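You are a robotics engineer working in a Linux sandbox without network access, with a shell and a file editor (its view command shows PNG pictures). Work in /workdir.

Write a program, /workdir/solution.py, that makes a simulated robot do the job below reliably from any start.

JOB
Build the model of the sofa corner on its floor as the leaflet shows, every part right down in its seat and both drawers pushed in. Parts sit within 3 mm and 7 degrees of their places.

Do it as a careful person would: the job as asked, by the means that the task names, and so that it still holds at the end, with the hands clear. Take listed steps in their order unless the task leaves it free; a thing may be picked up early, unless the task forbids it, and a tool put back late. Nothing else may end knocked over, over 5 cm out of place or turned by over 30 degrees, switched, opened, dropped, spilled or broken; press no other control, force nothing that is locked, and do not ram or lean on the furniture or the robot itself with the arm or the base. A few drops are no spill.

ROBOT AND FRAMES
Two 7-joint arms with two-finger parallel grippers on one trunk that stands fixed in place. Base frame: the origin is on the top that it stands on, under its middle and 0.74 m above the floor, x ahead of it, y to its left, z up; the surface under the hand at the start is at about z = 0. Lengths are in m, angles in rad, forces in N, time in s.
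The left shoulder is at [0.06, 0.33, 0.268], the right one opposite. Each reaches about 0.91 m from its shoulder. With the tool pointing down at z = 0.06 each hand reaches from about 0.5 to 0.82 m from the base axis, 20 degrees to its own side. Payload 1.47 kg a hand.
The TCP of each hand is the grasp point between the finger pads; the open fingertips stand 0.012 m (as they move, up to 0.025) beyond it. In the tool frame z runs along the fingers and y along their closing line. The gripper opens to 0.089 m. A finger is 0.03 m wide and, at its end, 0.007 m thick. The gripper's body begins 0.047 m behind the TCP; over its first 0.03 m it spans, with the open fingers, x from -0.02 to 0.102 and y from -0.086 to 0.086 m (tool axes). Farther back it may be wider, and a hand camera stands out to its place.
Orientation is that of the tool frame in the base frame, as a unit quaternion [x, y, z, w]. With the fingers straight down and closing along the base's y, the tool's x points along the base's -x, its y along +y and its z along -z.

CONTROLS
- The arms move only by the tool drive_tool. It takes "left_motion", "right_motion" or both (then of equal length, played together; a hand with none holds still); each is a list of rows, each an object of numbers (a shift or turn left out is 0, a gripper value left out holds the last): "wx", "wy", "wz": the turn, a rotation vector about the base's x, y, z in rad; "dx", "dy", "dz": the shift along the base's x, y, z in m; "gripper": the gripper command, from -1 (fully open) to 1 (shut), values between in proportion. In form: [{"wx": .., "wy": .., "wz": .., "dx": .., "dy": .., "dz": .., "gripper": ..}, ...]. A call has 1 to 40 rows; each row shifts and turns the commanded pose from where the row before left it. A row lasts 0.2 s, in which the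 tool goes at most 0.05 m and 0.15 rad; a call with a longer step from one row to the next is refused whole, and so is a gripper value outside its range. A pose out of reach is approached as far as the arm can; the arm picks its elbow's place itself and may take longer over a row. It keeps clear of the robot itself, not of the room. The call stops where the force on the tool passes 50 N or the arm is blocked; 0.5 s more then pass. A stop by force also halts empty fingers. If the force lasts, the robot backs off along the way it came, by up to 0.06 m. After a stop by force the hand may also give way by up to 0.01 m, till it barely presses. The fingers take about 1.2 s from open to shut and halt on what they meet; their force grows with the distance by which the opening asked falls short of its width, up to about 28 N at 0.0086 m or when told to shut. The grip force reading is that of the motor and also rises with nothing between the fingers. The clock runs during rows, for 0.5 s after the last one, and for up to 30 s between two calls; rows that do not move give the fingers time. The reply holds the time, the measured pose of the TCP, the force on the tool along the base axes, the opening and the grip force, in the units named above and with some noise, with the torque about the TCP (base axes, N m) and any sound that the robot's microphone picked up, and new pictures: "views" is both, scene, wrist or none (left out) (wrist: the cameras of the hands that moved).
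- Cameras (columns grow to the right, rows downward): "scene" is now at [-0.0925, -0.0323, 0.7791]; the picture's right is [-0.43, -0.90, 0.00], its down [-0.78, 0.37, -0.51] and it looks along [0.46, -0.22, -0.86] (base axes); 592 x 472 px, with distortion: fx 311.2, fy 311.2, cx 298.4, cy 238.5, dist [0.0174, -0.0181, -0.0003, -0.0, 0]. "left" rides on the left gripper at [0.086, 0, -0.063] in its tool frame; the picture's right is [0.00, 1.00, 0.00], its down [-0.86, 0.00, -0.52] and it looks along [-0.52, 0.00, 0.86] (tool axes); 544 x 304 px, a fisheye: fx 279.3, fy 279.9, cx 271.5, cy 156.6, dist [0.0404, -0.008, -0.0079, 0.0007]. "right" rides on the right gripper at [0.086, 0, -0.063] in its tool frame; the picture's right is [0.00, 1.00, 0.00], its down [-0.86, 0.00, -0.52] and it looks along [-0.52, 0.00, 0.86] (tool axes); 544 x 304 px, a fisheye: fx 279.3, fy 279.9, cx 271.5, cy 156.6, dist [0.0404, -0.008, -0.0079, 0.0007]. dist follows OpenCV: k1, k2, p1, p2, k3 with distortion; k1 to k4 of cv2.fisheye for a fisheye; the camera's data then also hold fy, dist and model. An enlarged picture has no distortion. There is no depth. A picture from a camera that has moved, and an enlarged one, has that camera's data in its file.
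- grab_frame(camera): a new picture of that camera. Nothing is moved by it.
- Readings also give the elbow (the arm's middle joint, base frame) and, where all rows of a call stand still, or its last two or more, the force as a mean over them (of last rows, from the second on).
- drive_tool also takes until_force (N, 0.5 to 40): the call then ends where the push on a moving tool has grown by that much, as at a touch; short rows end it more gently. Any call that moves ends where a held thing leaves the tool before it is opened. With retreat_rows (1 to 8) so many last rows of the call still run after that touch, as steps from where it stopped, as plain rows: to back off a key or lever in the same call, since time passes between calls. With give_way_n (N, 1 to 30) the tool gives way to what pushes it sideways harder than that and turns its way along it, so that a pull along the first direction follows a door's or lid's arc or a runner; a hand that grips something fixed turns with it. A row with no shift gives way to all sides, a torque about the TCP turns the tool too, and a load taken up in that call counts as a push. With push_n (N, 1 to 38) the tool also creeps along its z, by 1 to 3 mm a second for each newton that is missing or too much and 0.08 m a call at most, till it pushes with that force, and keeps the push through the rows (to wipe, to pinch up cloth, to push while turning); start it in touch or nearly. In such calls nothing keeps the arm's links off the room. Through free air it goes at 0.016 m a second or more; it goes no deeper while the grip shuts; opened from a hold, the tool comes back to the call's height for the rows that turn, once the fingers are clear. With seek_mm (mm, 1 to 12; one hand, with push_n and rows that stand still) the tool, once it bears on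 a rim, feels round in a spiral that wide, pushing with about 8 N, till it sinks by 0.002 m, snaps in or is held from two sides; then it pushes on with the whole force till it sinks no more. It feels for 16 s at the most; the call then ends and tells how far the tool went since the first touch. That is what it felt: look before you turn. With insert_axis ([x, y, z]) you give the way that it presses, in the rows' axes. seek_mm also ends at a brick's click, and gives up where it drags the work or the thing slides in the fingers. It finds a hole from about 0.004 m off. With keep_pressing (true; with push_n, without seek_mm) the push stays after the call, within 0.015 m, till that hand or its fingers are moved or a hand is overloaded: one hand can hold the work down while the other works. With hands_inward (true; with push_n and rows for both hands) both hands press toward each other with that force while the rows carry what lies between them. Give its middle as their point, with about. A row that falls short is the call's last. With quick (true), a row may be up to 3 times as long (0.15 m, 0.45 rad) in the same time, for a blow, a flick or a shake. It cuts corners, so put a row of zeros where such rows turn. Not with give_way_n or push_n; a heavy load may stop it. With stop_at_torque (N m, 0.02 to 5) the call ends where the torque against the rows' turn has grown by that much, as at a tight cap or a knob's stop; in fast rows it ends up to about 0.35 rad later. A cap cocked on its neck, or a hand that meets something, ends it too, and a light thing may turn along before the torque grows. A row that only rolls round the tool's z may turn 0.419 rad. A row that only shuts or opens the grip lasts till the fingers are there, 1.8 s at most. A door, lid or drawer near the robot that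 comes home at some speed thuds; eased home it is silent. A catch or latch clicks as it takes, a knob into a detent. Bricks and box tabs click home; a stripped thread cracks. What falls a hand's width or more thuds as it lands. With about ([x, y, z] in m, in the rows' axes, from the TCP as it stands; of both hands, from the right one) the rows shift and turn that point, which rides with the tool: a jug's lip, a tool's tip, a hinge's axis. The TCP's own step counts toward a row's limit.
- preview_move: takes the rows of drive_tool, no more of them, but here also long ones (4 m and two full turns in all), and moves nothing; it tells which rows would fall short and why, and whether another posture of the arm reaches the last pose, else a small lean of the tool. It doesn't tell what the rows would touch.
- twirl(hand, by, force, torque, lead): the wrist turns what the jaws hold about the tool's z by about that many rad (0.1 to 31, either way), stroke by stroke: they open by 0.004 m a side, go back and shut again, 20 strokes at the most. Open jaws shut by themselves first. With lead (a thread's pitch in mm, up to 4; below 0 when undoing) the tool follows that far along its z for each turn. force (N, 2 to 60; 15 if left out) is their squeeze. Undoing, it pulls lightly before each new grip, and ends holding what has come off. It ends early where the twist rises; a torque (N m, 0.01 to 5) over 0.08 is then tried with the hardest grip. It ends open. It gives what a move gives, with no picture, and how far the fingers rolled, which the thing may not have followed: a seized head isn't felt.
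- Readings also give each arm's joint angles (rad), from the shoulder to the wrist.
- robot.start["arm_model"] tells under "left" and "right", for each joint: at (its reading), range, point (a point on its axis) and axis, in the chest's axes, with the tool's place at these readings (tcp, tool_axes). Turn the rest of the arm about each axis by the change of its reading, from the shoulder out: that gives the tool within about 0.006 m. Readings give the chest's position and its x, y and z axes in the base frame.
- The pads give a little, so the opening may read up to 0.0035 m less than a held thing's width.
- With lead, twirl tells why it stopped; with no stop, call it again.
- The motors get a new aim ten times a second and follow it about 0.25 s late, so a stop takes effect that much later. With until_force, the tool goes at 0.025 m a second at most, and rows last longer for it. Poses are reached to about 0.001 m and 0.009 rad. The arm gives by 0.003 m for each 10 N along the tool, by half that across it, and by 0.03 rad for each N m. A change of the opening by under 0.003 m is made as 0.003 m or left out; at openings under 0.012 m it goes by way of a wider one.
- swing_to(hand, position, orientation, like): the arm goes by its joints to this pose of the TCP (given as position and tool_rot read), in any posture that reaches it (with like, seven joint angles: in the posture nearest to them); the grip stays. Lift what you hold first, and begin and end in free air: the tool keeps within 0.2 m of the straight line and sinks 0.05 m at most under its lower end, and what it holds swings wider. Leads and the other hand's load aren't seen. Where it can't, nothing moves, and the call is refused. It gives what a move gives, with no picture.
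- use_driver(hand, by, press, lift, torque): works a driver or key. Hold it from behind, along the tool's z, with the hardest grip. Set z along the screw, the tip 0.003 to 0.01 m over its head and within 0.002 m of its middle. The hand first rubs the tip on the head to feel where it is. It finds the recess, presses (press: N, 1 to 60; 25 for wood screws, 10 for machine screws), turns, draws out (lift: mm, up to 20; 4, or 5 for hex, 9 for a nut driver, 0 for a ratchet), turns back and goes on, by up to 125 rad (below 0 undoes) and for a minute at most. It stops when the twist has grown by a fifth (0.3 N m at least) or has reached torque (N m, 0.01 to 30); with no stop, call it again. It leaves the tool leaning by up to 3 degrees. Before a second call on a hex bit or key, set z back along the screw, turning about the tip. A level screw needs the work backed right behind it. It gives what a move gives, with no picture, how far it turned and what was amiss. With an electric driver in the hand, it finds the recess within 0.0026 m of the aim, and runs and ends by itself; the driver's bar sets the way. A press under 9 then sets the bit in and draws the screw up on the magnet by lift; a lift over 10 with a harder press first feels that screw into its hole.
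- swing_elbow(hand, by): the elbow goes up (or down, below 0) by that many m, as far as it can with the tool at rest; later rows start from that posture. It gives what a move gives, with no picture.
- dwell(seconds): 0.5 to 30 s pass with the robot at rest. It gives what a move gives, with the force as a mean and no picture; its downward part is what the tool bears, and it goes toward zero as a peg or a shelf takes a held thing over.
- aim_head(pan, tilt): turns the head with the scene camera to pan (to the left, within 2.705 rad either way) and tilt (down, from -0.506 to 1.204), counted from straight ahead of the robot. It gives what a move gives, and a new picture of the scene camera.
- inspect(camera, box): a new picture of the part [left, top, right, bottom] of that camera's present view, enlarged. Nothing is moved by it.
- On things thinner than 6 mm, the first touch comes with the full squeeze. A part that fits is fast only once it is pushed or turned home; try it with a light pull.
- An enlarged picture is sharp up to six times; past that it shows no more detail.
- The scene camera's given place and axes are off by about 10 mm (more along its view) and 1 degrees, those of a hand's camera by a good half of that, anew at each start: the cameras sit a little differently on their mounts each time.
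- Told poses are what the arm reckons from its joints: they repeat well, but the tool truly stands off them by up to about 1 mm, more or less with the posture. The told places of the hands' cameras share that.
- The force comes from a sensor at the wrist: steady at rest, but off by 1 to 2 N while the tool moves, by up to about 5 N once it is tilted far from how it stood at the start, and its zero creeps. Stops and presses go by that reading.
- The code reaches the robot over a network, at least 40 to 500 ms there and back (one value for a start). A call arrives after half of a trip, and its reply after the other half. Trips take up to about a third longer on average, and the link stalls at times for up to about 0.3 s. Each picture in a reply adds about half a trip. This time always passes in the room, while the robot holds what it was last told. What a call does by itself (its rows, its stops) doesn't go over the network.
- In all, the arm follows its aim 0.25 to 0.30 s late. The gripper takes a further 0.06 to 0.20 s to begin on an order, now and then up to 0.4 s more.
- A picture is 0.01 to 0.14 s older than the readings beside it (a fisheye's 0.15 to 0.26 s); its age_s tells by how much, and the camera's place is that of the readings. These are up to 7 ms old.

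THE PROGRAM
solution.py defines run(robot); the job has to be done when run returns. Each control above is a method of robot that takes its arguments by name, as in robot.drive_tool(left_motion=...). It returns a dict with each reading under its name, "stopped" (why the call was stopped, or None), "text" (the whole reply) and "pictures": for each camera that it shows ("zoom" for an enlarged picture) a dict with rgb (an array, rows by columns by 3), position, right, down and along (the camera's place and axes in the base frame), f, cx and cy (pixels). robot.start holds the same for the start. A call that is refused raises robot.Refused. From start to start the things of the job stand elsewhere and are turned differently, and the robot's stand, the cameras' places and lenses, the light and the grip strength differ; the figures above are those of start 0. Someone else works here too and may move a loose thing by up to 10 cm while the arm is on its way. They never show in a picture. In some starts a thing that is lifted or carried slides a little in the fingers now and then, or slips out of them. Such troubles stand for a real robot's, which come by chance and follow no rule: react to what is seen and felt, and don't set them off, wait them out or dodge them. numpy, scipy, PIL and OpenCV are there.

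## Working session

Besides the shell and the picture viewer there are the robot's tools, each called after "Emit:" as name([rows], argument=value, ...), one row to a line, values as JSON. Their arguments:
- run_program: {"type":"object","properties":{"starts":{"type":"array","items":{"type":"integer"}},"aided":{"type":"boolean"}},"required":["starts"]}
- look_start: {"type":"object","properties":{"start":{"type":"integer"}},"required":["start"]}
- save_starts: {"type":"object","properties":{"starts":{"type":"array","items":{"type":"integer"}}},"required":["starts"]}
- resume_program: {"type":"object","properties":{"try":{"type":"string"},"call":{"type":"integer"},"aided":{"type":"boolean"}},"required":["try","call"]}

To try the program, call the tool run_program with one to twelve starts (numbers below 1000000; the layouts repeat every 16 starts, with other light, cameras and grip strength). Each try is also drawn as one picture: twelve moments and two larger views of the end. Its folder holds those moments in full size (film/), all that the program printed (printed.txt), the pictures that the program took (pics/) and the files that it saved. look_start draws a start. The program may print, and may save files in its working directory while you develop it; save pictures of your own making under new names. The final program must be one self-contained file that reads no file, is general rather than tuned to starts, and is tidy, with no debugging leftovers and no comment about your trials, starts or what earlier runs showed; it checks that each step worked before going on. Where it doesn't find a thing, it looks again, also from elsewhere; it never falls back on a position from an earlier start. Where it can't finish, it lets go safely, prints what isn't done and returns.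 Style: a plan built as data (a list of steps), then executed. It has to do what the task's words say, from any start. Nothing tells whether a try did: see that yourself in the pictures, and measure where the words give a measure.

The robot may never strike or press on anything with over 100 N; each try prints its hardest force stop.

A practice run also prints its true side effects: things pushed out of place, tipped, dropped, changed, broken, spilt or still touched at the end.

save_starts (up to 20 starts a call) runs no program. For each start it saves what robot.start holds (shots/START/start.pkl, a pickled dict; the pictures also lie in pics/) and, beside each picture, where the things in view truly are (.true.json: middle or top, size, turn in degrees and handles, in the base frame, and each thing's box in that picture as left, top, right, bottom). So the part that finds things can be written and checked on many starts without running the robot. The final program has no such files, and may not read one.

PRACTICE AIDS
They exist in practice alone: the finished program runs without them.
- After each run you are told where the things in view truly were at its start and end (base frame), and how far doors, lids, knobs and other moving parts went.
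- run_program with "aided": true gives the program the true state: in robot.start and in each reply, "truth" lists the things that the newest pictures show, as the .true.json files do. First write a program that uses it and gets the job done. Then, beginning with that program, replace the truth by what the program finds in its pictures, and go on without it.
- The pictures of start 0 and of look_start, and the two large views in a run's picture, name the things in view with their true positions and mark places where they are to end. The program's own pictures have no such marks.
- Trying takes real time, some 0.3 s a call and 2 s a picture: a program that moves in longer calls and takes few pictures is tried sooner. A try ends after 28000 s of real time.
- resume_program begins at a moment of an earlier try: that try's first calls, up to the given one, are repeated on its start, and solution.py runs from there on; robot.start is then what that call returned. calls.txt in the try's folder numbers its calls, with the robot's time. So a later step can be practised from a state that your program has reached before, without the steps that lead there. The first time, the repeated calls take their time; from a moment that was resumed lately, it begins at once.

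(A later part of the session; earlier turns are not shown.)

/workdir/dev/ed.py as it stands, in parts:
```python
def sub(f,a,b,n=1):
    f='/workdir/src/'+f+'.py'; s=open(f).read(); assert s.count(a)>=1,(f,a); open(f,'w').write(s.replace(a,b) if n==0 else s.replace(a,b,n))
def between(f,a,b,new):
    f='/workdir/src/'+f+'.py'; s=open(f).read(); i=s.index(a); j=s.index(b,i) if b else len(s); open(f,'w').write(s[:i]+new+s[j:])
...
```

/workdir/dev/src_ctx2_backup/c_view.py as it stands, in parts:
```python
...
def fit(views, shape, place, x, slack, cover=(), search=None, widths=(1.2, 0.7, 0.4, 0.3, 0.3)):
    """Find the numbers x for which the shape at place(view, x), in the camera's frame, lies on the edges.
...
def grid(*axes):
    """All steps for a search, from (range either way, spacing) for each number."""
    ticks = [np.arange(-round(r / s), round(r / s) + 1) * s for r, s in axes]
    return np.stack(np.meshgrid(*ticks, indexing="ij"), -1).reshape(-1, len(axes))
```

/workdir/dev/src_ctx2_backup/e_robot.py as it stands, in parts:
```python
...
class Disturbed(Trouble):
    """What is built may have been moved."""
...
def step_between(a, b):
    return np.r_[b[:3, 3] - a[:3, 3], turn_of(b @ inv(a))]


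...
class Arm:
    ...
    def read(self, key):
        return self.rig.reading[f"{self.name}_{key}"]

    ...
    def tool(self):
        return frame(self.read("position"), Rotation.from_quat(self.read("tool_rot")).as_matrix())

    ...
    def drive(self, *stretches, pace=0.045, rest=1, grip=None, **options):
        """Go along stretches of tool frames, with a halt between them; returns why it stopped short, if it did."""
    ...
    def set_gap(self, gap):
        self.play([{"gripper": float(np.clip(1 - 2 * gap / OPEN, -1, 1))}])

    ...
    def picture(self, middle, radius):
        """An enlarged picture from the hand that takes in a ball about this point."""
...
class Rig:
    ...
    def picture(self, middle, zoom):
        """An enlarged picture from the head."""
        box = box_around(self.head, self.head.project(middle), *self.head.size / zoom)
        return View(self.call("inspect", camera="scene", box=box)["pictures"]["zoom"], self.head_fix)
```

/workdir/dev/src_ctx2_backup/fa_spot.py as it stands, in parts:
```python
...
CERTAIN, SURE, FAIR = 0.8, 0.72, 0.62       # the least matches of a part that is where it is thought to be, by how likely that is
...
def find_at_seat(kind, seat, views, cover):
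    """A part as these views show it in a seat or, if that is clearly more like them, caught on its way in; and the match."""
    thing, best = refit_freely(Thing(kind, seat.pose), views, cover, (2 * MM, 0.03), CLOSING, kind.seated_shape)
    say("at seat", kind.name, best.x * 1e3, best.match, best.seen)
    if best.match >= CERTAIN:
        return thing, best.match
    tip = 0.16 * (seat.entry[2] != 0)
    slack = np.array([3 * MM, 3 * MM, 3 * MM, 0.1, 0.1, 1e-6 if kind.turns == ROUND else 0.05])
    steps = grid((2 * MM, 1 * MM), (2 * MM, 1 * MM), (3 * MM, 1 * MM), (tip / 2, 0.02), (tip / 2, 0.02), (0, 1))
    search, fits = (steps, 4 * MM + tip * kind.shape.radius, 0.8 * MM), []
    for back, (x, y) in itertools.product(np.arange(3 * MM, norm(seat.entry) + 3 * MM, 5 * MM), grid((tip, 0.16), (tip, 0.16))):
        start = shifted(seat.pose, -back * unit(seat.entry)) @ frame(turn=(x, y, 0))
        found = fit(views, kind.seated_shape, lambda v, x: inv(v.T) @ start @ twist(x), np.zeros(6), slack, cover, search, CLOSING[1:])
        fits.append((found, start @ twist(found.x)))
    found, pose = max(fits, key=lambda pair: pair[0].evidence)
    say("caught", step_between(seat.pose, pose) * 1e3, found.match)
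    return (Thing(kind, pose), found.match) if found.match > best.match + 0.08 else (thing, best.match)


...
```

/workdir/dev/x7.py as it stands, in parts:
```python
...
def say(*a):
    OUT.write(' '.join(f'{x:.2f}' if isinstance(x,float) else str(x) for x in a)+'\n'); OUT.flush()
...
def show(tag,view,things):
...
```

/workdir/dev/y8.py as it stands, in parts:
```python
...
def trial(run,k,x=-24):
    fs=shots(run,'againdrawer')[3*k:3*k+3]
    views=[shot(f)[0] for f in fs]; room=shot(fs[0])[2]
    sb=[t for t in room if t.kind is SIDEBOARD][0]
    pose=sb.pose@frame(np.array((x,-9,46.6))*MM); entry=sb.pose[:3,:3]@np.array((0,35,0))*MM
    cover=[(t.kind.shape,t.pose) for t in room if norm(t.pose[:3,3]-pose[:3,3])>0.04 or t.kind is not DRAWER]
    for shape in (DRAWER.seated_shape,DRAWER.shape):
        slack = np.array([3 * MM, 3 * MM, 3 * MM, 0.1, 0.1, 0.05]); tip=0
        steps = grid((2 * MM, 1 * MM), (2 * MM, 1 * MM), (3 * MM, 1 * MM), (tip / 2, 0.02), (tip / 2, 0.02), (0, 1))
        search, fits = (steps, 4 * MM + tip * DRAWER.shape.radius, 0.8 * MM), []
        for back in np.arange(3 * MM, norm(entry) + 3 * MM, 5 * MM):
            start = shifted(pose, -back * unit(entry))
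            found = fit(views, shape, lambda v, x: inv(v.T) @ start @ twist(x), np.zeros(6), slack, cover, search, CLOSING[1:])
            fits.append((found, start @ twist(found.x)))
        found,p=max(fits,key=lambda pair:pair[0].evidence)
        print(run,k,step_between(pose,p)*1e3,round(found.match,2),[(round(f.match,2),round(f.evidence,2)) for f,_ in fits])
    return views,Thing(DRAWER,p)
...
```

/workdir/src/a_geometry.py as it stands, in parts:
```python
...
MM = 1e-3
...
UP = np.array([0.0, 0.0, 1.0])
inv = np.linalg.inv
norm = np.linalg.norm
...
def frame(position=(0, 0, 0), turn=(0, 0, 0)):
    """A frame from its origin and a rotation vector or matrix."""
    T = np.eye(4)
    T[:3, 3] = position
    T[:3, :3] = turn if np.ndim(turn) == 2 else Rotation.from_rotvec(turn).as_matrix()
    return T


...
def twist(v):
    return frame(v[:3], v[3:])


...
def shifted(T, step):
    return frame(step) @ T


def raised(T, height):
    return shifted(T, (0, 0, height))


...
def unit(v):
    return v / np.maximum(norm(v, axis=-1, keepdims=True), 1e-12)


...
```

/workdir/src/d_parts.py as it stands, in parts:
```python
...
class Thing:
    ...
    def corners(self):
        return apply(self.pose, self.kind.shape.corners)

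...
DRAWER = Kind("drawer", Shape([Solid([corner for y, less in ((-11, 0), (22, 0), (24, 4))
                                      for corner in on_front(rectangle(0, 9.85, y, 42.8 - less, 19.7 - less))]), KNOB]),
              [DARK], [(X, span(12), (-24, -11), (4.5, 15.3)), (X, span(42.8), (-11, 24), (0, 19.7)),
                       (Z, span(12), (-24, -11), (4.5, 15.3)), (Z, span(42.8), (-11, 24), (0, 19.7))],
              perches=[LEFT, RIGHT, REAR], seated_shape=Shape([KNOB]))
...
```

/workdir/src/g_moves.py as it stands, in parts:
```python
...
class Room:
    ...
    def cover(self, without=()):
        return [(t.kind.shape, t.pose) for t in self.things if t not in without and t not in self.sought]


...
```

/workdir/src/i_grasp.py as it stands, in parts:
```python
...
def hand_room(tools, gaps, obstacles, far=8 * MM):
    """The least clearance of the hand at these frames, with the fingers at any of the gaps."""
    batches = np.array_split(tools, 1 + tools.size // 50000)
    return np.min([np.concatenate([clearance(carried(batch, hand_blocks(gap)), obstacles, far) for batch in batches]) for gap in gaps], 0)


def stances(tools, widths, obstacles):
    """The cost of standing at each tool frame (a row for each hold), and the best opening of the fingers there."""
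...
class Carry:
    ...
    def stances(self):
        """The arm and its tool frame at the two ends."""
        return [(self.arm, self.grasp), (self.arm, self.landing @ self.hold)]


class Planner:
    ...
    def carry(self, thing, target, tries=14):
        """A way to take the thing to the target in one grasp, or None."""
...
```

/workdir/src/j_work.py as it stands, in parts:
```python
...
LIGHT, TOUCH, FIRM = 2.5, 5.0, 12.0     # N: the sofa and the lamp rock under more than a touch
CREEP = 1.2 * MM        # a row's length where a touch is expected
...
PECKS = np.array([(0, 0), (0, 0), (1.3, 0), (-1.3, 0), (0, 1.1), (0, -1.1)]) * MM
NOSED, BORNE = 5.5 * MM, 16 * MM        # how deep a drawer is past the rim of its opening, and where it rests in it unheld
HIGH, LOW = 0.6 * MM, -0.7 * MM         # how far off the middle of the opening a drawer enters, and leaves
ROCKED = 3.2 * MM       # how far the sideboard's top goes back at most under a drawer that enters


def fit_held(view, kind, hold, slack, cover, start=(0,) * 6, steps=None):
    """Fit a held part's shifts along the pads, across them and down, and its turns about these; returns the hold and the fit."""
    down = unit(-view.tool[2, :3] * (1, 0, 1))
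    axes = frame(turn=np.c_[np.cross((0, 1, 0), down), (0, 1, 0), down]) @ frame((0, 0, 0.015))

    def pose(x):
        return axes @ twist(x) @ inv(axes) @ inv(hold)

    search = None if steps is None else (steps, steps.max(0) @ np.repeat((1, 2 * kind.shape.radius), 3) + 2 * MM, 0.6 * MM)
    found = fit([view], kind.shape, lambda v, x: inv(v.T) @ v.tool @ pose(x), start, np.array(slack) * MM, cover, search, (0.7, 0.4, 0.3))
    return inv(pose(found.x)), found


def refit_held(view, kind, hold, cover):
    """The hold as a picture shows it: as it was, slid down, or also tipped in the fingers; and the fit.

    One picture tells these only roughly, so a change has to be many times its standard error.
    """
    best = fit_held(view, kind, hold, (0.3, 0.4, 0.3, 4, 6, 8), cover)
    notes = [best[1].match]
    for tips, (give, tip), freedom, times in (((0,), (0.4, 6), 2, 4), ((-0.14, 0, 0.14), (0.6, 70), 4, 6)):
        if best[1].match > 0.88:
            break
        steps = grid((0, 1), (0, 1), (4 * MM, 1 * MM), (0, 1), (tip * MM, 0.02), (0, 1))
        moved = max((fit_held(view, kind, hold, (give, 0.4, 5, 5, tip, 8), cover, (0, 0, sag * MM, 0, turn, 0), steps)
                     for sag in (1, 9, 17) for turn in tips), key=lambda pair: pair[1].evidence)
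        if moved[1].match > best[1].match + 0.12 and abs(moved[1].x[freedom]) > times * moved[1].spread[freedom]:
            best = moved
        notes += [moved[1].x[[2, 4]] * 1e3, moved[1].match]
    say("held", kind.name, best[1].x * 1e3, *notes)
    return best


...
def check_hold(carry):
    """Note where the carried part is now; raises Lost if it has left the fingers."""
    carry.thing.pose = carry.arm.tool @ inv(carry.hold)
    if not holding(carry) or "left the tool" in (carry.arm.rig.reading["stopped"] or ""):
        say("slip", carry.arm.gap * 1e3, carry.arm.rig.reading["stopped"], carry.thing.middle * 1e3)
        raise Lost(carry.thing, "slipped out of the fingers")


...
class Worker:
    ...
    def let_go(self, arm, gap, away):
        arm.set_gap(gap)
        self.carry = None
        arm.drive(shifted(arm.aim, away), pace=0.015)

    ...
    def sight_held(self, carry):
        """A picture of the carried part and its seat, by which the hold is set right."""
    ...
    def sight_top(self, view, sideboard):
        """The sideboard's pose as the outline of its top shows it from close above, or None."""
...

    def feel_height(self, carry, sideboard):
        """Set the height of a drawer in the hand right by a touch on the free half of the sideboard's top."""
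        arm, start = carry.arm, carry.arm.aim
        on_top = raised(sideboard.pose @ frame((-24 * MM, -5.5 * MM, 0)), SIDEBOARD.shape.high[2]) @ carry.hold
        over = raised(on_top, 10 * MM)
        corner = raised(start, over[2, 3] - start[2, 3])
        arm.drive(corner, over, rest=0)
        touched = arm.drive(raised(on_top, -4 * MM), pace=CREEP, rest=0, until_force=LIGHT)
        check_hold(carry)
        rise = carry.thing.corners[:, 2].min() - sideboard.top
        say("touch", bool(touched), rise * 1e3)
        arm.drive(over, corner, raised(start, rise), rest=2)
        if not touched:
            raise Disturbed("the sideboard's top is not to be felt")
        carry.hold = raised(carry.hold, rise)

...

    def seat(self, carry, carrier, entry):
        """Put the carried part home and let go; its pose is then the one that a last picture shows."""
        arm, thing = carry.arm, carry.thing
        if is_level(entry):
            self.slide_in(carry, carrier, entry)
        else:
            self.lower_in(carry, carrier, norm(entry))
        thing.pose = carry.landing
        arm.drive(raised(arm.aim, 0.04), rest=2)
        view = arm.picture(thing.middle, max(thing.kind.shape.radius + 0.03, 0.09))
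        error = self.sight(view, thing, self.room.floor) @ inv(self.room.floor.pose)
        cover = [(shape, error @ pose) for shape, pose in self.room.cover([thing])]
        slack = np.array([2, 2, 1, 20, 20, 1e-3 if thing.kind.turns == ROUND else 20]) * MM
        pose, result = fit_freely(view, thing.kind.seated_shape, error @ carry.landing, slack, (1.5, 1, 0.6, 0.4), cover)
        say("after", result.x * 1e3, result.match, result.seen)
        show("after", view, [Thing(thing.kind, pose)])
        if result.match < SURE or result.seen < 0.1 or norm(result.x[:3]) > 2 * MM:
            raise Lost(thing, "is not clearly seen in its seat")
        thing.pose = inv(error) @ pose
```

View /workdir/pics/m.png

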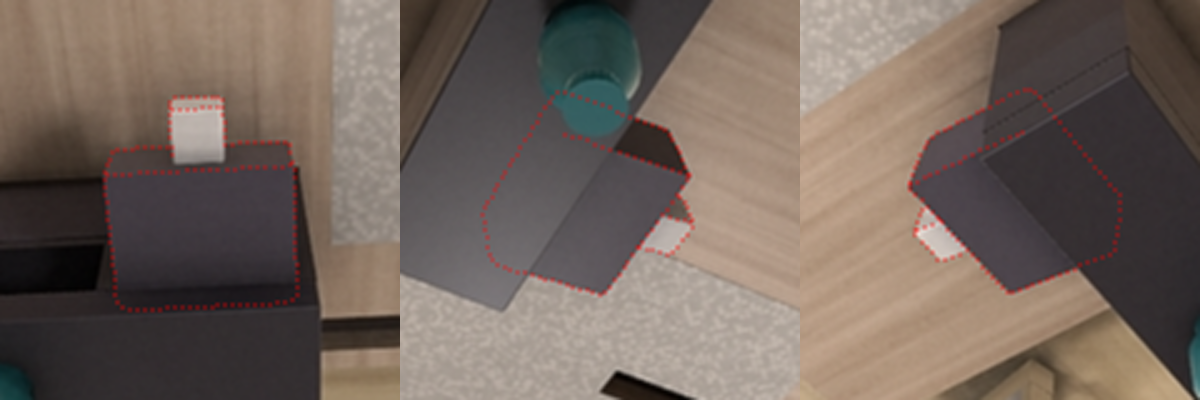

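```bash
cd /workdir; cat src/i_grasp.py
```

```text
# ---------------------------------------------------------------------------
# Choosing the hand, the grasp and the way for carrying a part
# ---------------------------------------------------------------------------

PAD_HALF, PAD_LENGTH = 15 * MM, 30 * MM
STEEPEST = 62 * DEG
MARGINS = {9 * MM: 0.0, 5 * MM: 0.15, 2.5 * MM: 0.5}      # how far each finger stands off the part, and the cost
LEAST_ROOM = 1.4 * MM
BERTHS = 21 * MM, 8 * MM    # the room between the hand and the robot's body: what it always allows, and what it may
IN_PLACE, IN_LINE = 3 * MM, 4 * DEG
PITCHES = 15, 5         # degrees between the holds that are tried, at first and in a tight place
EVERY = slice(None)
REGRIP = 4.0            # the cost of one more carry


@dataclass
class Holds:
    """Ways to hold a part: tool frames in its frame, with the width gripped, the cost and a number for each orientation."""
    frames: np.ndarray
    widths: np.ndarray
    costs: np.ndarray
    groups: np.ndarray


@functools.cache
def holds_of(kind, pitch):
    """The holds on a kind of part, at so many degrees from one another round each closing line."""
    found, group = [], 0
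    for rank, (axis, *ranges) in enumerate(kind.grips):
        low, high = np.array(ranges).T * MM
        width, size = high[axis] - low[axis], (high - low) * (np.arange(3) != axis)
        cells = np.clip(size // MM, 1, 40).astype(int)
        face = (np.indices(cells).reshape(3, -1).T + 0.5) / cells * size - size / 2
        area = np.prod(np.delete(size, axis))
        signs = (1,) if kind.turns == ROUND and axis != Z else BOTH
        angles = (0,) if kind.turns == ROUND and axis == Z else np.arange(0, 360, pitch) * DEG
        for sign, angle in itertools.product(signs, angles):
            y = sign * np.eye(3)[axis]
            z = Rotation.from_rotvec(angle * y).apply(np.roll(y, 1))
            turn = np.c_[np.cross(y, z), y, z]
            across, _, along = (face @ turn).T
            spacing = max(4 * MM if area > 100e-6 else 2 * MM, across.max() / 10)
            shift, tip = grid((min(across.max() + 9 * MM, 0.05), spacing), (14 * MM, 2 * MM)).T
            tip = tip + 18 * MM - np.abs(size @ np.abs(z)) / 2
            touch = (np.abs(across - shift[:, None]) < PAD_HALF) & (np.abs(along - tip[:, None] + PAD_LENGTH / 2) < PAD_LENGTH / 2)
            share = touch.mean(1) * area / min(area, 420e-6)
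            middle = touch @ face / np.maximum(touch.sum(1, keepdims=True), 1)
            lever = norm((middle + (low + high) / 2 - kind.shape.middle)[:, :2], axis=1)
            cost = 1.5 * np.clip(1 - share, 0, 1) + lever / 0.04 + 0.4 * np.abs(middle @ turn[:, 0] - shift) / PAD_HALF + 0.4 * rank
            cost += 0.2 * np.abs(tip - middle @ z - 9 * MM) / PAD_LENGTH
            frames = np.tile(frame(turn=turn), (len(tip), 1, 1))
            frames[:, :3, 3] = (low + high) / 2 + np.outer(shift, turn[:, 0]) + np.outer(tip - fingertip(width), z)
            good = touch.mean(1) > min(0.5, 45e-6 / area)
            for gap in (width + 2 * MM, width + 10 * MM):
                good &= clearance(carried(frames, hand_blocks(gap)), kind.blocks, 2 * MM) > 0.4 * MM
            good &= clearance(carried(frames, hand_blocks(width)[6:]), kind.blocks, 6 * MM) > 5 * MM
            found.append((frames[good], np.full(good.sum(), width), cost[good], np.full(good.sum(), group)))
            group += 1
    return Holds(*map(np.concatenate, zip(*found)))


def spins(turns):
    count = 24 if turns == ROUND else turns
    return np.array([upright(0, 0, 0, 2 * np.pi * k / count) for k in range(count)])


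def hand_room(tools, gaps, obstacles, far=8 * MM):
    """The least clearance of the hand at these frames, with the fingers at any of the gaps."""
    batches = np.array_split(tools, 1 + tools.size // 50000)
    return np.min([np.concatenate([clearance(carried(batch, hand_blocks(gap)), obstacles, far) for batch in batches]) for gap in gaps], 0)


def stances(tools, widths, obstacles):
    """The cost of standing at each tool frame (a row for each hold), and the best opening of the fingers there."""
    tilt = np.arccos(np.clip(-tools[..., 2, 2], -1, 1))
    lean = np.abs(tools[..., 2, 1])
    usable = (tilt < STEEPEST) & (lean < 0.55)
    costs, openings = np.full(usable.shape, np.inf), np.zeros(usable.shape)
    for width in np.unique(widths):
        these = usable & (widths == width)[:, None]
        height, shut = hand_room(tools[these], [width], [TABLE]), hand_room(tools[these], [width], obstacles)
        for margin, price in MARGINS.items():
            gap = min(width + 2 * margin, OPEN)
            room = np.minimum(shut, hand_room(tools[these], [gap], obstacles))
            low = np.minimum(height, hand_room(tools[these], [gap], [TABLE]))
            cost = price + 1.2 * (1 - room / (8 * MM)) ** 2 + 0.6 * np.clip(1 - low / (4 * MM), 0, 1) + (1.2 * tilt + 3 * lean)[these]
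            cost[np.minimum(room, low) < LEAST_ROOM] = np.inf
            openings[these] = np.where(cost < costs[these], gap, openings[these])
            costs[these] = np.minimum(cost, costs[these])
    return costs, openings


def outlook(holds, pose, turns, usable, obstacles):
    """The tool frames of the usable holds on a part at this pose, a column for each turn; their costs and openings."""
    tools = pose @ spins(turns) @ holds.frames[usable, None]
    return tools, *stances(tools, holds.widths[usable], obstacles)


@functools.cache
def table_holds(kind, pitch):
    """For each way that a part can rest, the holds in which it can be taken from the bare table."""
    return [np.flatnonzero(np.isfinite(outlook(holds_of(kind, pitch), rest, own_turns(kind), EVERY, [])[1]).any(1)) for rest in kind.rests]


def own_turns(kind):
    """In how many turns a loose part may be taken to stand."""
    return ROUND if kind.turns == ROUND else 1


def shoving_tools(thing, way):
    """Frames of the shut hand with its tip on a flat thing's top or on the ground behind the thing; and their costs."""
    low, high = thing.corners[:, 2].min(), thing.corners[:, 2].max()
    rear = thing.middle - way * ((thing.middle - thing.corners) @ way).max()
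    points = [(*(rear - back * MM * way)[:2], low) for back in (5, 12, 22)]
    points += [(*thing.middle[:2], high)] * bool(high - low < 0.7 * np.median(thing.kind.shape.high - thing.kind.shape.low))
    leans = [(0, 0, 0)] + [(lean * np.cos(a), lean * np.sin(a), 0) for lean in (0.35, 0.65, 0.95) for a in np.arange(0, 360, 45) * DEG]
    turns = np.array([frame(turn=lean) @ pointing_down((0, 0, 0), yaw) for lean in leans for yaw in np.arange(0, 360, 30) * DEG])
    lowest = np.c_[np.clip(-10 * turns[:, 2, :2], -1, 1) * (16 * MM, 7 * MM), np.full(len(turns), fingertip(0))]
    turns[:, :3, 3] = -np.einsum("nij,nj->ni", turns[:, :3, :3], lowest)
    tools = np.concatenate([frame(point) @ turns for point in points])
    costs = np.arccos(np.clip(-tools[:, 2, 2], -1, 1)) + np.repeat([0.5 * (z == low) for _, _, z in points], len(turns))
    clear = hand_room(raised(tools, 3 * MM), [0.0], thing.blocks) > 2 * MM
    return tools[clear], costs[clear]


@dataclass
class Target:
    """Where a part is to go: its pose, the way of its last straight move, and in how many turns it may stand there."""
    pose: np.ndarray
    turns: int
    entry: np.ndarray


def standing_place(kind, pose):
    return Target(pose, own_turns(kind), -2 * MM * UP)


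def in_place(thing, target):
    """The pose of the seat if the thing stands in it, else None."""
    poses = target.pose @ spins(target.turns)
    pose = poses[np.argmax(np.einsum("nij,ij->n", poses[:, :3, :3], thing.pose[:3, :3]))]
    off = step_between(pose, thing.pose)
    turn = off[3:5] if target.turns == ROUND else off[3:]
    return pose if norm(off[:3]) < IN_PLACE and norm(turn) < IN_LINE else None


@dataclass
class Carry:
    arm: Arm
    thing: Thing
    width: float
    spin: np.ndarray        # how a round thing is taken to be turned where it stands
    hold: np.ndarray        # the tool in the thing's frame
    opening: float
    look: float             # how far above the grasp the hand stops to look
    landing: np.ndarray     # the thing's pose at the end
    standoff: np.ndarray    # from there to where the carrying ends
    release: float
    purpose: str = "seat"       # or "set down", or "shove"
    origin: np.ndarray = None   # where the thing was taken from

    @property
    def grasp(self):
        return self.thing.pose @ self.spin @ self.hold

    @property
    def lined_up(self):
        """Whether the thing already lies on a level way into its seat, from which it can't be lifted."""
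        off = step_between(self.landing, self.thing.pose)
        nearest_point = np.clip(off[:3] @ self.standoff / (self.standoff @ self.standoff), 0, 1) * self.standoff
        return is_level(self.standoff) and norm(off[:3] - nearest_point) < 4 * MM and norm(off[3:]) < 0.15

    @property
    def stances(self):
        """The arm and its tool frame at the two ends."""
        return [(self.arm, self.grasp), (self.arm, self.landing @ self.hold)]


class Planner:
    def __init__(self, room, mover):
        self.room, self.mover = room, mover
        self.begin()

    def begin(self, bold=False):
        """Forget what has been tried. A bold planner tries more grasps, also close to the robot's body."""
        self.failures, self.used_places, self.shoves = [], set(), 0
        self.berth, self.pitch, self.blindness = BERTHS[bold], PITCHES[bold], (np.inf, REGRIP)[bold]

    def choose(self, parts, target):
        """The carry that best brings one of these parts nearer to the target, or None."""
        makeshifts = [self.shove, self.clearing][::1 if self.shoves < 2 else -1]
        plans = [functools.partial(self.carry, target=target), functools.partial(self.detour, target=target), *makeshifts]
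        return next(filter(None, (plan(thing) for plan in plans for thing in parts)), None)

    def misgivings(self, arm, tools):
        """The cost of standing near where this arm has failed; twice in much the same way, or often, rules it out."""
        total = np.zeros(len(tools))
        for failed in (tool for who, tool in self.failures if who is arm):
            angle = np.arccos(np.clip((np.einsum("nij,ij->n", tools[:, :3, :3], failed[:3, :3]) - 1) / 2, -1, 1))
            total += np.exp(-(norm(tools[:, :3, 3] - failed[:3, 3], axis=1) / 0.08) ** 4) * (0.22 + 0.5 * np.exp(-(angle / 0.5) ** 2))
        return np.where(total < 1, 4 * total, np.inf)

    def reach_costs(self, arm, tools, costs, openings, groups):
        """The costs of these stances with what is awkward in them for this arm, and its last joint's angle."""
        costs, obstacles = costs.copy(), self.mover.obstacles(arm)
        for gap in np.unique(openings[np.isfinite(costs)]):
            these = np.isfinite(costs) & (openings == gap)
            room = hand_room(tools[these], [gap], self.mover.robot_blocks(arm), 0.03)
            costs[these] += np.where(room > self.berth, np.interp(room, (0, BERTHS[0], 0.03), (12, 1, 0)), np.inf)
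            costs[these] += self.misgivings(arm, tools[these])
        result, roll = np.full(costs.shape, np.inf), np.zeros(costs.shape)
        cells = [(rows, rows[costs[rows, column].argmin()], column) for rows in (np.flatnonzero(groups == g) for g in np.unique(groups))
                 for column in range(costs.shape[1]) if np.isfinite(costs[rows, column]).any()]
        if cells:
            goals = np.array([tools[row, column] for _, row, column in cells])
            q, miss = arm.chain.solve(goals, arm.chain.above(goals), 14)
            room = self.mover.arm_room(arm, q, obstacles)
            reach = norm(arm.chain.forward(q)[1][:, 4] - arm.chain.points[0], axis=1)
            cost = np.clip(1 - room / 0.02, 0, 1) + np.clip(reach - 0.5, 0, 1) / 0.2 + 0.1 * np.abs(q[:, 6]) + 0.15 * arm.parked
            for (rows, _, column), c, angle in zip(cells, np.where((miss < 1 * MM) & (room >= 0), cost, np.inf), q[:, 6]):
                result[rows, column], roll[rows, column] = c, angle
        return costs + result, roll

    def standoff(self, thing, target):
        """The shortest step back from the target that leaves the thing clear of everything."""
        obstacles = self.room.blocks([thing])
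        for more in np.arange(12, 120, 4) * MM:
            step = -target.entry - more * unit(target.entry)
            if clearance(carried(shifted(target.pose, step), thing.kind.bulk), obstacles) > 6 * MM:
                break
        return step

    def outlook(self, thing, place, usable):
        """The outlook at a place. On a level way into a seat, the camera has to be ahead of the fingers to see it."""
        holds, obstacles = holds_of(thing.kind, self.pitch), self.room.blocks([thing])[1:]
        tools, costs, openings = outlook(holds, place.pose, place.turns, usable, obstacles)
        if is_level(place.entry):
            costs[tools[..., :3, 0] @ unit(place.entry) < 0.5] += self.blindness
        return tools, costs, openings

    def options(self, thing, target):
        """The grasps that suit both ends, best first."""
        kind, holds, obstacles = thing.kind, holds_of(thing.kind, self.pitch), self.room.blocks([thing])[1:]
        picks, pick_costs, openings = self.outlook(thing, standing_place(kind, thing.pose), EVERY)
        usable = np.flatnonzero(np.isfinite(pick_costs).any(1))
        places, place_costs, releases = self.outlook(thing, target, usable)
        picks, pick_costs, openings, groups = picks[usable], pick_costs[usable], openings[usable], holds.groups[usable]
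        pick_costs[np.isinf(place_costs).all(1)] = np.inf
        open_ones = np.isfinite(pick_costs)
        sight_lines = capsule(picks[open_ones, :3] @ (*CAMERA_PLACE, 1), thing.middle, 0.0)
        pick_costs[open_ones] += 1.5 * (clearance(sight_lines[:, None], obstacles, 4 * MM) < 3 * MM)
        standoff, found = self.standoff(thing, target), []
        for arm in self.mover.working_arms:
            pick, pick_roll = self.reach_costs(arm, picks, pick_costs, openings, groups)
            place, place_roll = self.reach_costs(arm, places, place_costs, releases, groups)
            for rows in (np.flatnonzero(groups == group) for group in np.unique(groups)):
                total = ((holds.costs[usable[rows], None] + pick[rows])[:, :, None] + place[rows, None]
                         + 0.1 * np.abs(pick_roll[rows, :, None] - place_roll[rows, None]))
                found += [(total[:, i, j].min(), arm, rows[total[:, i, j].argmin()], i, j) for i, j in np.argwhere(np.isfinite(total).any(0))]
        for _, arm, row, i, j in sorted(found, key=lambda option: option[0]):
            yield Carry(arm, thing, holds.widths[usable[row]], spins(own_turns(kind))[i], holds.frames[usable[row]],
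                        openings[row, i], 0.0, target.pose @ spins(target.turns)[j], standoff, releases[row, j])

    def carry(self, thing, target, tries=14):
        """A way to take the thing to the target in one grasp, or None."""
        barred = set()
        for carry in self.options(thing, target):
            ends = [(end, arm, carry.width, *np.round(tool[:3, :3].ravel() * 6)) for end, (arm, tool) in enumerate(carry.stances)]
            if barred.isdisjoint(ends):
                q = self.reach_grasp(carry)
                if q is not None and self.reach_landing(carry, q):
                    return carry
                barred.add(ends[q is not None])
                if len(barred) >= tries:
                    break
        return None

    def reach_grasp(self, carry):
        """The arm's posture at the grasp if it gets there, by way of a halt above it."""
        arm, grasp = carry.arm, carry.grasp
        tips = apply(grasp, (0, 0, fingertip(carry.opening)))[2]
        for above in (0.035, 0.06, 0.02, 0.1):
            carry.look = carry.thing.corners[:, 2].max() + above - tips
            for _, q in self.mover.approaches(arm, raised(grasp, carry.look), carry.opening)[:1]:
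                return self.mover.line(arm, raised(grasp, carry.look), q, grasp)
        return None

    def reach_landing(self, carry, q):
        place = carry.landing @ carry.hold
        hover = shifted(place, carry.standoff)
        if carry.lined_up:
            return self.mover.line(carry.arm, carry.grasp, q, hover) is not None
        routes = self.mover.routes(carry.arm, carry.grasp, q, hover, carry.width, (carry.thing, inv(carry.hold)))
        return any(self.mover.line(carry.arm, hover, q, place) is not None for _, q in routes[:2])

    def free_spots(self, thing, near):
        """Points on the bare table with room round them, those near a point first."""
        spots = grid((0.24, 0.03), (0.6, 0.03), (0, 1)) + (0.34, 0, 0)
        posts = capsule(spots, spots + 0.15 * UP, thing.kind.shape.radius)[:, None]
        room = clearance(posts, self.room.blocks([thing])[1:], 0.09)
        chosen = []
        for index in np.argsort(norm(spots - near, axis=1) - 5 * room):
            if len(chosen) < 4 and room[index] > 0.01 and all(norm(spots[index] - other) > 0.1 for other in chosen):
                chosen.append(spots[index])
        return chosen

    def prospects(self, thing, place, usable):
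        """The cost of each arm's taking the thing in each hold at this place, the hold's own cost halved."""
        holds = holds_of(thing.kind, self.pitch)
        tools, costs, openings = self.outlook(thing, place, usable)
        result = np.full((len(self.mover.working_arms), len(holds.costs)), np.inf, np.float32)
        for row, arm in zip(result, self.mover.working_arms):
            row[usable] = self.reach_costs(arm, tools, costs, openings, holds.groups[usable])[0].min(1)
        return (result + holds.costs / 2).ravel()

    def stopovers(self, thing, target, rest_count):
        """Places on the table by way of which the thing gets to the target, best first; and which lead straight there."""
        kind = thing.kind
        here, goal = self.prospects(thing, standing_place(kind, thing.pose), EVERY), self.prospects(thing, target, EVERY)
        between = np.array([0.42, np.clip((thing.middle[1] + target.pose[1, 3]) / 2, -0.2, 0.2), 0])
        places, costs = [], []
        for spot, rest in itertools.product(self.free_spots(thing, between), range(rest_count)):
            model = Thing(kind, kind.rests[rest])
            for yaw in (0,) if spins_freely(model) else np.array((-90, 0, 90, 180)) * DEG:
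                pose = upright(*spot, yaw) @ model.pose
                if tuple(np.round(pose.ravel(), 2)) not in self.used_places:
                    places.append(standing_place(kind, pose))
                    costs.append(self.prospects(thing, places[-1], table_holds(kind, self.pitch)[rest]) + 0.2 * (rest > len(kind.falls)))
        costs = np.reshape(costs, (len(places), len(here)))
        direct = to_go = (costs + goal).min(1)
        links = np.array([(costs + other).min(1) for other in costs]) + REGRIP
        for _ in range(3 * bool(places)):
            to_go = np.minimum(to_go, (links + to_go).min(1))
        total = (costs + here).min(1) + to_go
        return [(places[k], to_go[k] == direct[k]) for k in np.argsort(total)[:np.isfinite(total).sum()]]

    def could_go_on(self, thing, place, target):
        """Whether the thing could be taken to the target from another place."""
        pose, thing.pose = thing.pose, place.pose
        try:
            return self.carry(thing, target, 4) is not None
        finally:
            thing.pose = pose

    def detour(self, thing, target):
        """A carry to a free place from which the target is easier to reach, or None."""
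        for rest_count in (1, len(thing.kind.rests))[int(thing.pose[2, 2] < 0.9):]:
            for place, direct in self.stopovers(thing, target, rest_count)[:8]:
                carry = self.carry(thing, place, 4)
                if carry and (not direct or self.could_go_on(thing, place, target)):
                    self.used_places.add(tuple(np.round(place.pose.ravel(), 2)))
                    carry.purpose = "set down"
                    return carry
        return None

    def clearing(self, thing):
        """A carry that takes a loose neighbour of the thing out of the hand's way, or None."""
        def nearness(other):
            return clearance(other.blocks, thing.blocks, 0.2) - 0.5 * other.top

        others = [other for other in self.room.things if other.kind.grips and not other.seated and other is not thing]
        for other in sorted(others, key=nearness):
            carry = nearness(other) < 0.05 and other.kind is not WINDOW and self.detour(other, standing_place(other.kind, other.pose))
            if carry:
                return carry
        return None

    def sweeps(self, thing):
        """The short, free ways over its support after which the thing can be gripped, best first, as frames along each."""
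        holds, obstacles = holds_of(thing.kind, PITCHES[0]), self.room.blocks([thing])[1:]
        steps = grid((0.09, 0.015), (0.09, 0.015), (0, 1))
        sweeps = np.array([[frame(share * step) for share in np.linspace(0, 1, 8)] for step in steps if 0.02 < norm(step) < 0.11])
        gaps = clearance(carried(sweeps @ raised(thing.pose, 2 * MM), thing.kind.bulk), obstacles)
        sweeps = sweeps[(gaps >= np.minimum(gaps[:, :1] - 0.2 * MM, 4 * MM)).all(1)]
        usable = np.flatnonzero(np.isfinite(outlook(holds, thing.pose, 1, EVERY, [])[1]))
        usable = usable[::1 + len(usable) // 300]
        tools = sweeps[:, -1] @ thing.pose @ holds.frames[usable, None]
        costs = stances(tools, holds.widths[usable], obstacles)[0] + holds.costs[usable, None]
        costs += 60 * (0.06 - hand_room(tools, [OPEN / 2], [*TRUNK, *(arm.chain.column for arm in self.mover.rig.arms)], 0.06))
        costs = costs.min(0, initial=np.inf) + 10 * norm(sweeps[:, -1, :3, 3], axis=1)
        return sweeps[np.argsort(costs)[:np.isfinite(costs).sum()]]

    def shove(self, thing):
        """A way to shift the thing with the shut fingers to where the hand has more room, or None."""
        obstacles = self.room.blocks([thing])[1:]
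        for sweep in self.sweeps(thing)[:16]:
            tools, costs = shoving_tools(thing, unit(sweep[-1, :3, 3]))
            for along in sweep:
                room = hand_room(raised(along @ tools, 4 * MM), [0.0], obstacles)
                tools, costs = tools[room > 2.5 * MM], (costs - room / (8 * MM) / len(sweep))[room > 2.5 * MM]
            ends, found = np.stack([tools, sweep[-1] @ tools], 1), []
            for arm in self.mover.working_arms:
                total = self.reach_costs(arm, ends, np.c_[costs, costs], np.zeros(ends.shape[:2]), np.arange(len(ends)))[0].sum(1)
                found += [(cost, arm, tool) for cost, tool in zip(total, tools) if cost < np.inf]
            for _, arm, tool in sorted(found, key=lambda option: option[0])[:5]:
                carry = Carry(arm, thing, 0.0, np.eye(4), inv(thing.pose) @ tool, 0.0, 0.0, sweep[-1] @ thing.pose, 0 * UP, 0.0, "shove")
                q = self.reach_grasp(carry)
                if q is not None and self.mover.line(arm, tool, q, sweep[-1] @ tool) is not None:
                    self.shoves += 1
                    return carry
        return None
```

```bash
cd /workdir; cat > /tmp/e.py <<'EOF'
exec(open('/workdir/dev/ed.py').read())
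sub('j_work','''NOSED, BORNE = 5.5 * MM, 16 * MM        # how deep a drawer is past the rim of its opening, and where it rests in it unheld
HIGH, LOW = 0.6 * MM, -0.7 * MM         # how far off the middle of the opening a drawer enters, and leaves
''','''NOSED, BORNE = 5.5 * MM, 20 * MM        # how deep a drawer is past the rim of its opening, and where it lies level in it unheld
HIGH, MIDWAY, LOW = 1.1 * MM, 0.5 * MM, -0.1 * MM       # how far over the floor of the opening a drawer enters, goes on, and leaves
SIDEBOARD_HEIGHT = 78 * MM
''')
between('j_work','def fit_held(','def refit_held(','''def fit_held(view, kind, hold, slack, cover, start=(0,) * 6, steps=None, settled=lambda hold: hold):
    """Fit a held part's shifts along the pads, across them and down, and its turns about these; returns the hold and the fit.

    settled sets each hold that is tried right by what else is known of it.
    """
    down = unit(-view.tool[2, :3] * (1, 0, 1))
    axes = frame(turn=np.c_[np.cross((0, 1, 0), down), (0, 1, 0), down]) @ frame((0, 0, 0.015))

    def changed(x):
        return settled(hold @ axes @ inv(axes @ twist(x)))

    search = None if steps is None else (steps, steps.max(0) @ np.repeat((1, 2 * kind.shape.radius), 3) + 2 * MM, 0.6 * MM)
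    found = fit([view], kind.shape, lambda v, x: inv(changed(x) @ inv(v.tool) @ v.T), start, np.array(slack) * MM, cover, search, (0.7, 0.4, 0.3))
    return changed(found.x), found


''')
between('j_work','    def feel_height(','    def seat(self','''    def feel_hold(self, carry, sideboard):
        """Set the hold on a drawer right by a touch on the free half of the sideboard's top, and its tilt by a picture.

        Returns the picture if it bears the touch out.
        """
        arm, start, top = carry.arm, carry.arm.aim, sideboard.pose @ frame((-24 * MM, -5.5 * MM, SIDEBOARD_HEIGHT))
        over = raised(top @ carry.hold, 10 * MM)
        corner = raised(start, over[2, 3] - start[2, 3])
        arm.drive(corner, over, rest=0)
        touched = arm.drive(raised(top @ carry.hold, -4 * MM), pace=CREEP, rest=0, until_force=LIGHT)
        touch = arm.tool
        arm.drive(over, corner, start, rest=2)
        check_hold(carry)
        if not touched:
            raise Disturbed("the sideboard's top is not to be felt")

        def settled(hold):
            return raised(hold, Thing(DRAWER, touch @ inv(hold)).corners[:, 2].min() - top[2, 3])

        say("touch", (settled(carry.hold) - carry.hold)[2, 3] * 1e3)
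        view = arm.picture(carry.landing[:3, 3], 0.11)
        steps = grid((1 * MM, 0.5 * MM), *[(0, 1)] * 3, (0.06, 0.01), (0, 1))
        carry.hold, result = fit_held(view, DRAWER, carry.hold, (1, 0.4, 0.1, 4, 40, 8), self.room.cover([carry.thing]), steps=steps, settled=settled)
        say("tilt", result.x * 1e3, result.spread[4] * 1e3, result.match)
        show("tilt", view, [Thing(DRAWER, view.tool @ inv(carry.hold))])
        return view if result.match > SURE or result.seen < 0.1 else None

    def nose_in(self, carry, sideboard, entry):
        """Bring the end of a held drawer into its opening; returns the tool frame at which the drawer is home.

        The sideboard is light enough to go along with a drawer that rubs in it. It then tips clear
        of one that enters a little high, and of one that leaves a little low.
        """
        arm, way = carry.arm, unit(entry)
        for aside in np.outer((0, 0, 0.7 * MM, -0.7 * MM), np.cross(way, UP)):
            self.sight_held(carry)
            view = self.feel_hold(carry, sideboard)
            if view is None:
                continue
            before = self.sight_top(view, sideboard)
            if before is None:
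                break
            mouth = shifted(before @ inv(sideboard.pose) @ carry.landing @ carry.hold, aside - entry)
            arm.drive(shifted(mouth, HIGH * UP - 8 * MM * way), shifted(mouth, HIGH * UP - 3 * MM * way))
            stopped = arm.drive(shifted(mouth, HIGH * UP + NOSED * way), pace=CREEP, rest=2, until_force=LIGHT)
            check_hold(carry)
            after = self.sight_top(arm.picture(carry.landing[:3, 3], 0.11), sideboard)
            say("nose", bool(stopped), step_between(mouth, arm.tool) * 1e3, arm.force, after is not None and step_between(before, after)[:3] @ way * 1e3)
            if not stopped and after is not None and step_between(before, after)[:3] @ way < ROCKED:
                return shifted(mouth, entry)
            back = (arm.tool[:3, 3] - mouth[:3, 3]) @ way - 1.2 * MM
            arm.drive([shifted(mouth, LOW * UP + back * way), shifted(mouth, LOW * UP - 0.012 * way)], pace=2 * MM, rest=2)
        raise Disturbed("the drawer doesn't go into the sideboard", carry.stances[1:])

    def slide_in(self, carry, sideboard, entry):
        """Slide a drawer in till it rests in the sideboard, let go, and push it home by its knob with the shut fingers.

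        If it droops, the fingers lift the knob as they begin to push.
        """
        arm, way, home = carry.arm, unit(entry), carry.landing @ carry.hold
        if (home[:3, 3] - arm.tool[:3, 3]) @ way > norm(entry):
            home = self.nose_in(carry, sideboard, entry)
            stopped = arm.drive([shifted(home, share * BORNE * way - entry + MIDWAY * UP) for share in (0.5, 1)], pace=CREEP, until_force=LIGHT)
            say("borne", bool(stopped), step_between(home, arm.tool) * 1e3, arm.force)
        backs = np.arange(0, 40, 0.5) * MM
        clear = hand_room(np.array([frame((0, -back, 0)) @ carry.hold for back in backs]), [0.0], DRAWER.blocks) > 0
        behind, ahead = backs[clear.argmax()], (home[:3, 3] - arm.tool[:3, 3]) @ way
        self.let_go(arm, carry.release, -(behind + 4 * MM) * way)
        arm.set_gap(0.0)
        push = [shifted(arm.aim, 4 * MM * way), *(shifted(home, (past - behind) * way + MIDWAY * UP) for past in (-0.6 * ahead, 2.5 * MM))]
        stopped = arm.drive(push, pace=2 * MM, until_force=LIGHT)
        say("pushed", bool(stopped), behind * 1e3, step_between(home, arm.tool) * 1e3, arm.force)
        arm.drive(shifted(arm.aim, -0.012 * way), rest=0)

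''')
sub('i_grasp','norm(off[:3] - nearest_point) < 4 * MM and norm(off[3:]) < 0.15','norm(off[:3] - nearest_point) < 8 * MM and norm(off[3:]) < 0.4')
sub('fa_spot','''    for back, (x, y) in itertools.product(np.arange(3 * MM, norm(seat.entry) + 3 * MM, 5 * MM), grid((tip, 0.16), (tip, 0.16))):
''','''    backs = np.arange(3 * MM, norm(seat.entry) + 3 * MM, 5 * MM)
    for shape, back, (x, y) in itertools.product({kind.shape, kind.seated_shape}, backs, grid((tip, 0.16), (tip, 0.16))):
''')
sub('fa_spot','found = fit(views, kind.seated_shape, lambda v, x: inv(v.T) @ start','found = fit(views, shape, lambda v, x: inv(v.T) @ start')
EOF
python /tmp/e.py; grep -n "^class Shape" -A12 src/*.py | head -30; cat dev/x14.py; grep -n "def raised" -A5 src/a_geometry.py; cat src/g_moves.py | sed -n 1,120p
```

```text
src/a_geometry.py:138:class Shape:
src/a_geometry.py-139-    """Solids, with dark holes and other outlines on their faces (corners counter-clockwise, seen from outside)."""
src/a_geometry.py-140-
src/a_geometry.py-141-    def __init__(self, solids, holes=(), marks=()):
src/a_geometry.py-142-        self.solids, self.holes = solids, holes
src/a_geometry.py-143-        edges = [s.edges for s in solids]
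src/a_geometry.py-144-        kinds = [np.where(s.sharp, CREASE, OUTLINE) for s in solids]
src/a_geometry.py-145-        for outline, kind in [(hole, HOLE) for hole in holes] + [(mark, CREASE) for mark in marks]:
src/a_geometry.py-146-            ring = np.asarray(outline, float) * MM
src/a_geometry.py-147-            normal = np.tile(unit(np.cross(ring[1] - ring[0], ring[2] - ring[1])), (len(ring), 1))
src/a_geometry.py-148-            edges.append(np.stack([ring, np.roll(ring, -1, 0), normal, normal], 1))
src/a_geometry.py-149-            kinds.append(np.full(len(ring), kind))
src/a_geometry.py-150-        self.edges, self.kinds = np.concatenate(edges), np.concatenate(kinds)
PLAN[:]=[s for s in PLAN if s.kind in (SIDEBOARD,VASE,DRAWER)]
56:def raised(T, height):
57-    return shifted(T, (0, 0, height))
58-
59-
60-def is_level(step):
61-    return abs(step[2]) < 0.1 * norm(step)


# ---------------------------------------------------------------------------
# What stands on the table, and the arms' ways through it
# ---------------------------------------------------------------------------

TABLE = block((-500, 1500), (-1500, 1500), (-100, 0))
UNKNOWN_HEIGHT = 160    # mm: how tall things are taken to be until they are known
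UPWARD, ACROSS, DOWNWARD = slice(0, 7), slice(6, 31), slice(30, 37)


def pointing_down(position, yaw, tilt=0.0):
    """A tool frame whose camera looks toward yaw; tilt raises its view."""
    return upright(*position, yaw) @ frame(turn=(0, -tilt, 0)) @ DOWN


def ways(foot, start, goal):
    """Paths from one tool frame to another, cheapest first: up, round the arm's foot at one height, and down."""
    along = np.r_[np.zeros(6), np.linspace(0, 1, 25), np.ones(6)]
    ends = np.array([start[:3, 3], goal[:3, 3]]) - foot
    bearing = np.interp(along, (0, 1), np.arctan2(ends[:, 1], ends[:, 0]))
    radius = np.interp(along, (0, 1), norm(ends[:, :2], axis=1))
    short = yaw_of(goal @ inv(start))
    options = []
    for turn in (short, short - np.copysign(2 * np.pi, short)):
        rest = turn_of(upright(0, 0, 0, -turn) @ goal @ inv(start))
        turns = Rotation.from_rotvec(np.outer(along, turn * UP)) * Rotation.from_rotvec(np.outer(along, rest))
        path = np.tile(np.eye(4), (len(along), 1, 1))
        path[:, :3, :3] = turns.as_matrix() @ start[:3, :3]
        low, high = np.sort(ends[:, 2])
        levels = [(low + rise, 0.1 - rise / 4) for rise in (0, 0.03, 0.06, 0.11) if low + rise < high - 0.02]
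        levels += [(high + rise, rise) for rise in (0, 0.025, 0.05, 0.09, 0.14, 0.21)]
        for (level, rise), bulge in itertools.product(levels, (0, 0.08, -0.08, 0.16)):
            r = radius + bulge * np.sqrt(np.abs(np.sin(np.pi * along)))
            z = np.interp(np.arange(len(along)), (0, 6, 30, 36), (ends[0, 2], level, level, ends[1, 2]))
            path[:, :3, 3] = foot + np.c_[r * np.cos(bearing), r * np.sin(bearing), z]
            options.append((rise + 0.6 * abs(bulge) + 0.04 * abs(turn), path.copy()))
    return np.array([path for _, path in sorted(options, key=lambda option: option[0])])


class Room:
    """The things known to be on the table, and the blocks of what is only to be kept clear of."""

    def __init__(self, rig):
        self.things, self.bounds, self.fixtures = [], [], [TABLE, *TRUNK]
        self.fixtures += [arm.chain.column for arm in rig.arms]
        self.wall, self.sides = 1500, (0, 0)
        self.sought = []        # parts that have to be looked for again
        self.losses = []        # parts as they were thought to stand when they were looked for

    def forget(self, things):
        self.things = [thing for thing in self.things if thing not in things]
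        self.sought = [thing for thing in self.sought if thing not in things]

    def of(self, kind):
        return [thing for thing in self.things if thing.kind is kind]

    def loose(self, kind):
        return [thing for thing in self.of(kind) if not thing.seated]

    def times_lost(self, thing):
        return sum(other.kind is thing.kind and alike(other, thing, 10 * MM, 20 * DEG) for other in self.losses)

    @property
    def floor(self):
        return self.of(FLOOR)[0]

    def blocks(self, without=()):
        return [*self.fixtures, *self.bounds, *(b for t in self.things if t not in without for b in t.blocks)]

    def filled(self, kind):
        """The blocks in which no part of this kind can lie."""
        left_out = self.sought + self.of(LEAFLET) + self.of(WINDOW_RACK) * (kind is WINDOW)
        return [*self.fixtures, *(b for t in self.things if t not in left_out for b in t.blocks)]

    def fence(self):
        """Keep clear of the wall, and of whatever stands to either side of the known things."""
        ahead, across, _ = np.vstack([thing.corners for thing in self.things if not thing.seated]).T / MM
        self.sides = min(self.sides[0], across.min() - 65), max(self.sides[1], across.max() + 65)
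        self.wall = max(self.wall, ahead.max() + 5)
        self.bounds = [block((self.wall, 1500), (-1500, 1500), (0, 1500))]
        for side in (-1500, self.sides[0]), (self.sides[1], 1500):
            self.bounds += [block((-100, self.wall), side, (0, UNKNOWN_HEIGHT)), block((self.wall - 150, self.wall), side, (0, 280))]

    def add_wall(self, leaflet):
        self.wall = apply(leaflet.pose, (0, 0.175, 0))[0] / MM
        self.bounds = [block((self.wall, 1500), (-1500, 1500), (0, 1500))]

    def supports(self):
        """The things with a flat top on which a part can come to lie."""
        return [t for t in self.things if t.kind in (FLOOR, LEG_RACK, WINDOW_RACK) or t.seated and t.kind in (BASE, PAD, TOP, SIDEBOARD)]

    def cover(self, without=()):
        return [(t.kind.shape, t.pose) for t in self.things if t not in without and t not in self.sought]


class Mover:
    """Plans and makes the arms' moves. One arm works while the other is parked."""

    def __init__(self, rig, room):
        self.rig, self.room = rig, room

    def robot_blocks(self, arm):
        """The trunk, the parked arm, and this one's own column."""
        other = self.rig.other(arm)
        parked = np.vstack([other.chain.links(other.parking)[0],
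                            carried(other.chain.forward(other.parking)[0][0], hand_blocks(OPEN))])
        parked[1:, 4, 0] += 0.008
        return [*TRUNK, *parked, arm.chain.column]

    def obstacles(self, arm, without=()):
        return [*self.room.blocks(without), *self.robot_blocks(arm)]

    def arm_room(self, arm, q, obstacles):
        """The least of the links' clearance and of the joints' leeway (0.1 rad counting as 0.01 m)."""
        flat = q.reshape(-1, 7)
        links = clearance(arm.chain.links(flat)[:, 4:], obstacles) - 0.004
        return np.minimum(links, 0.1 * (arm.chain.leeway(flat) - 0.03)).reshape(q.shape[:-1])

    def routes(self, arm, start, q, goal, gap=OPEN, load=None):
```

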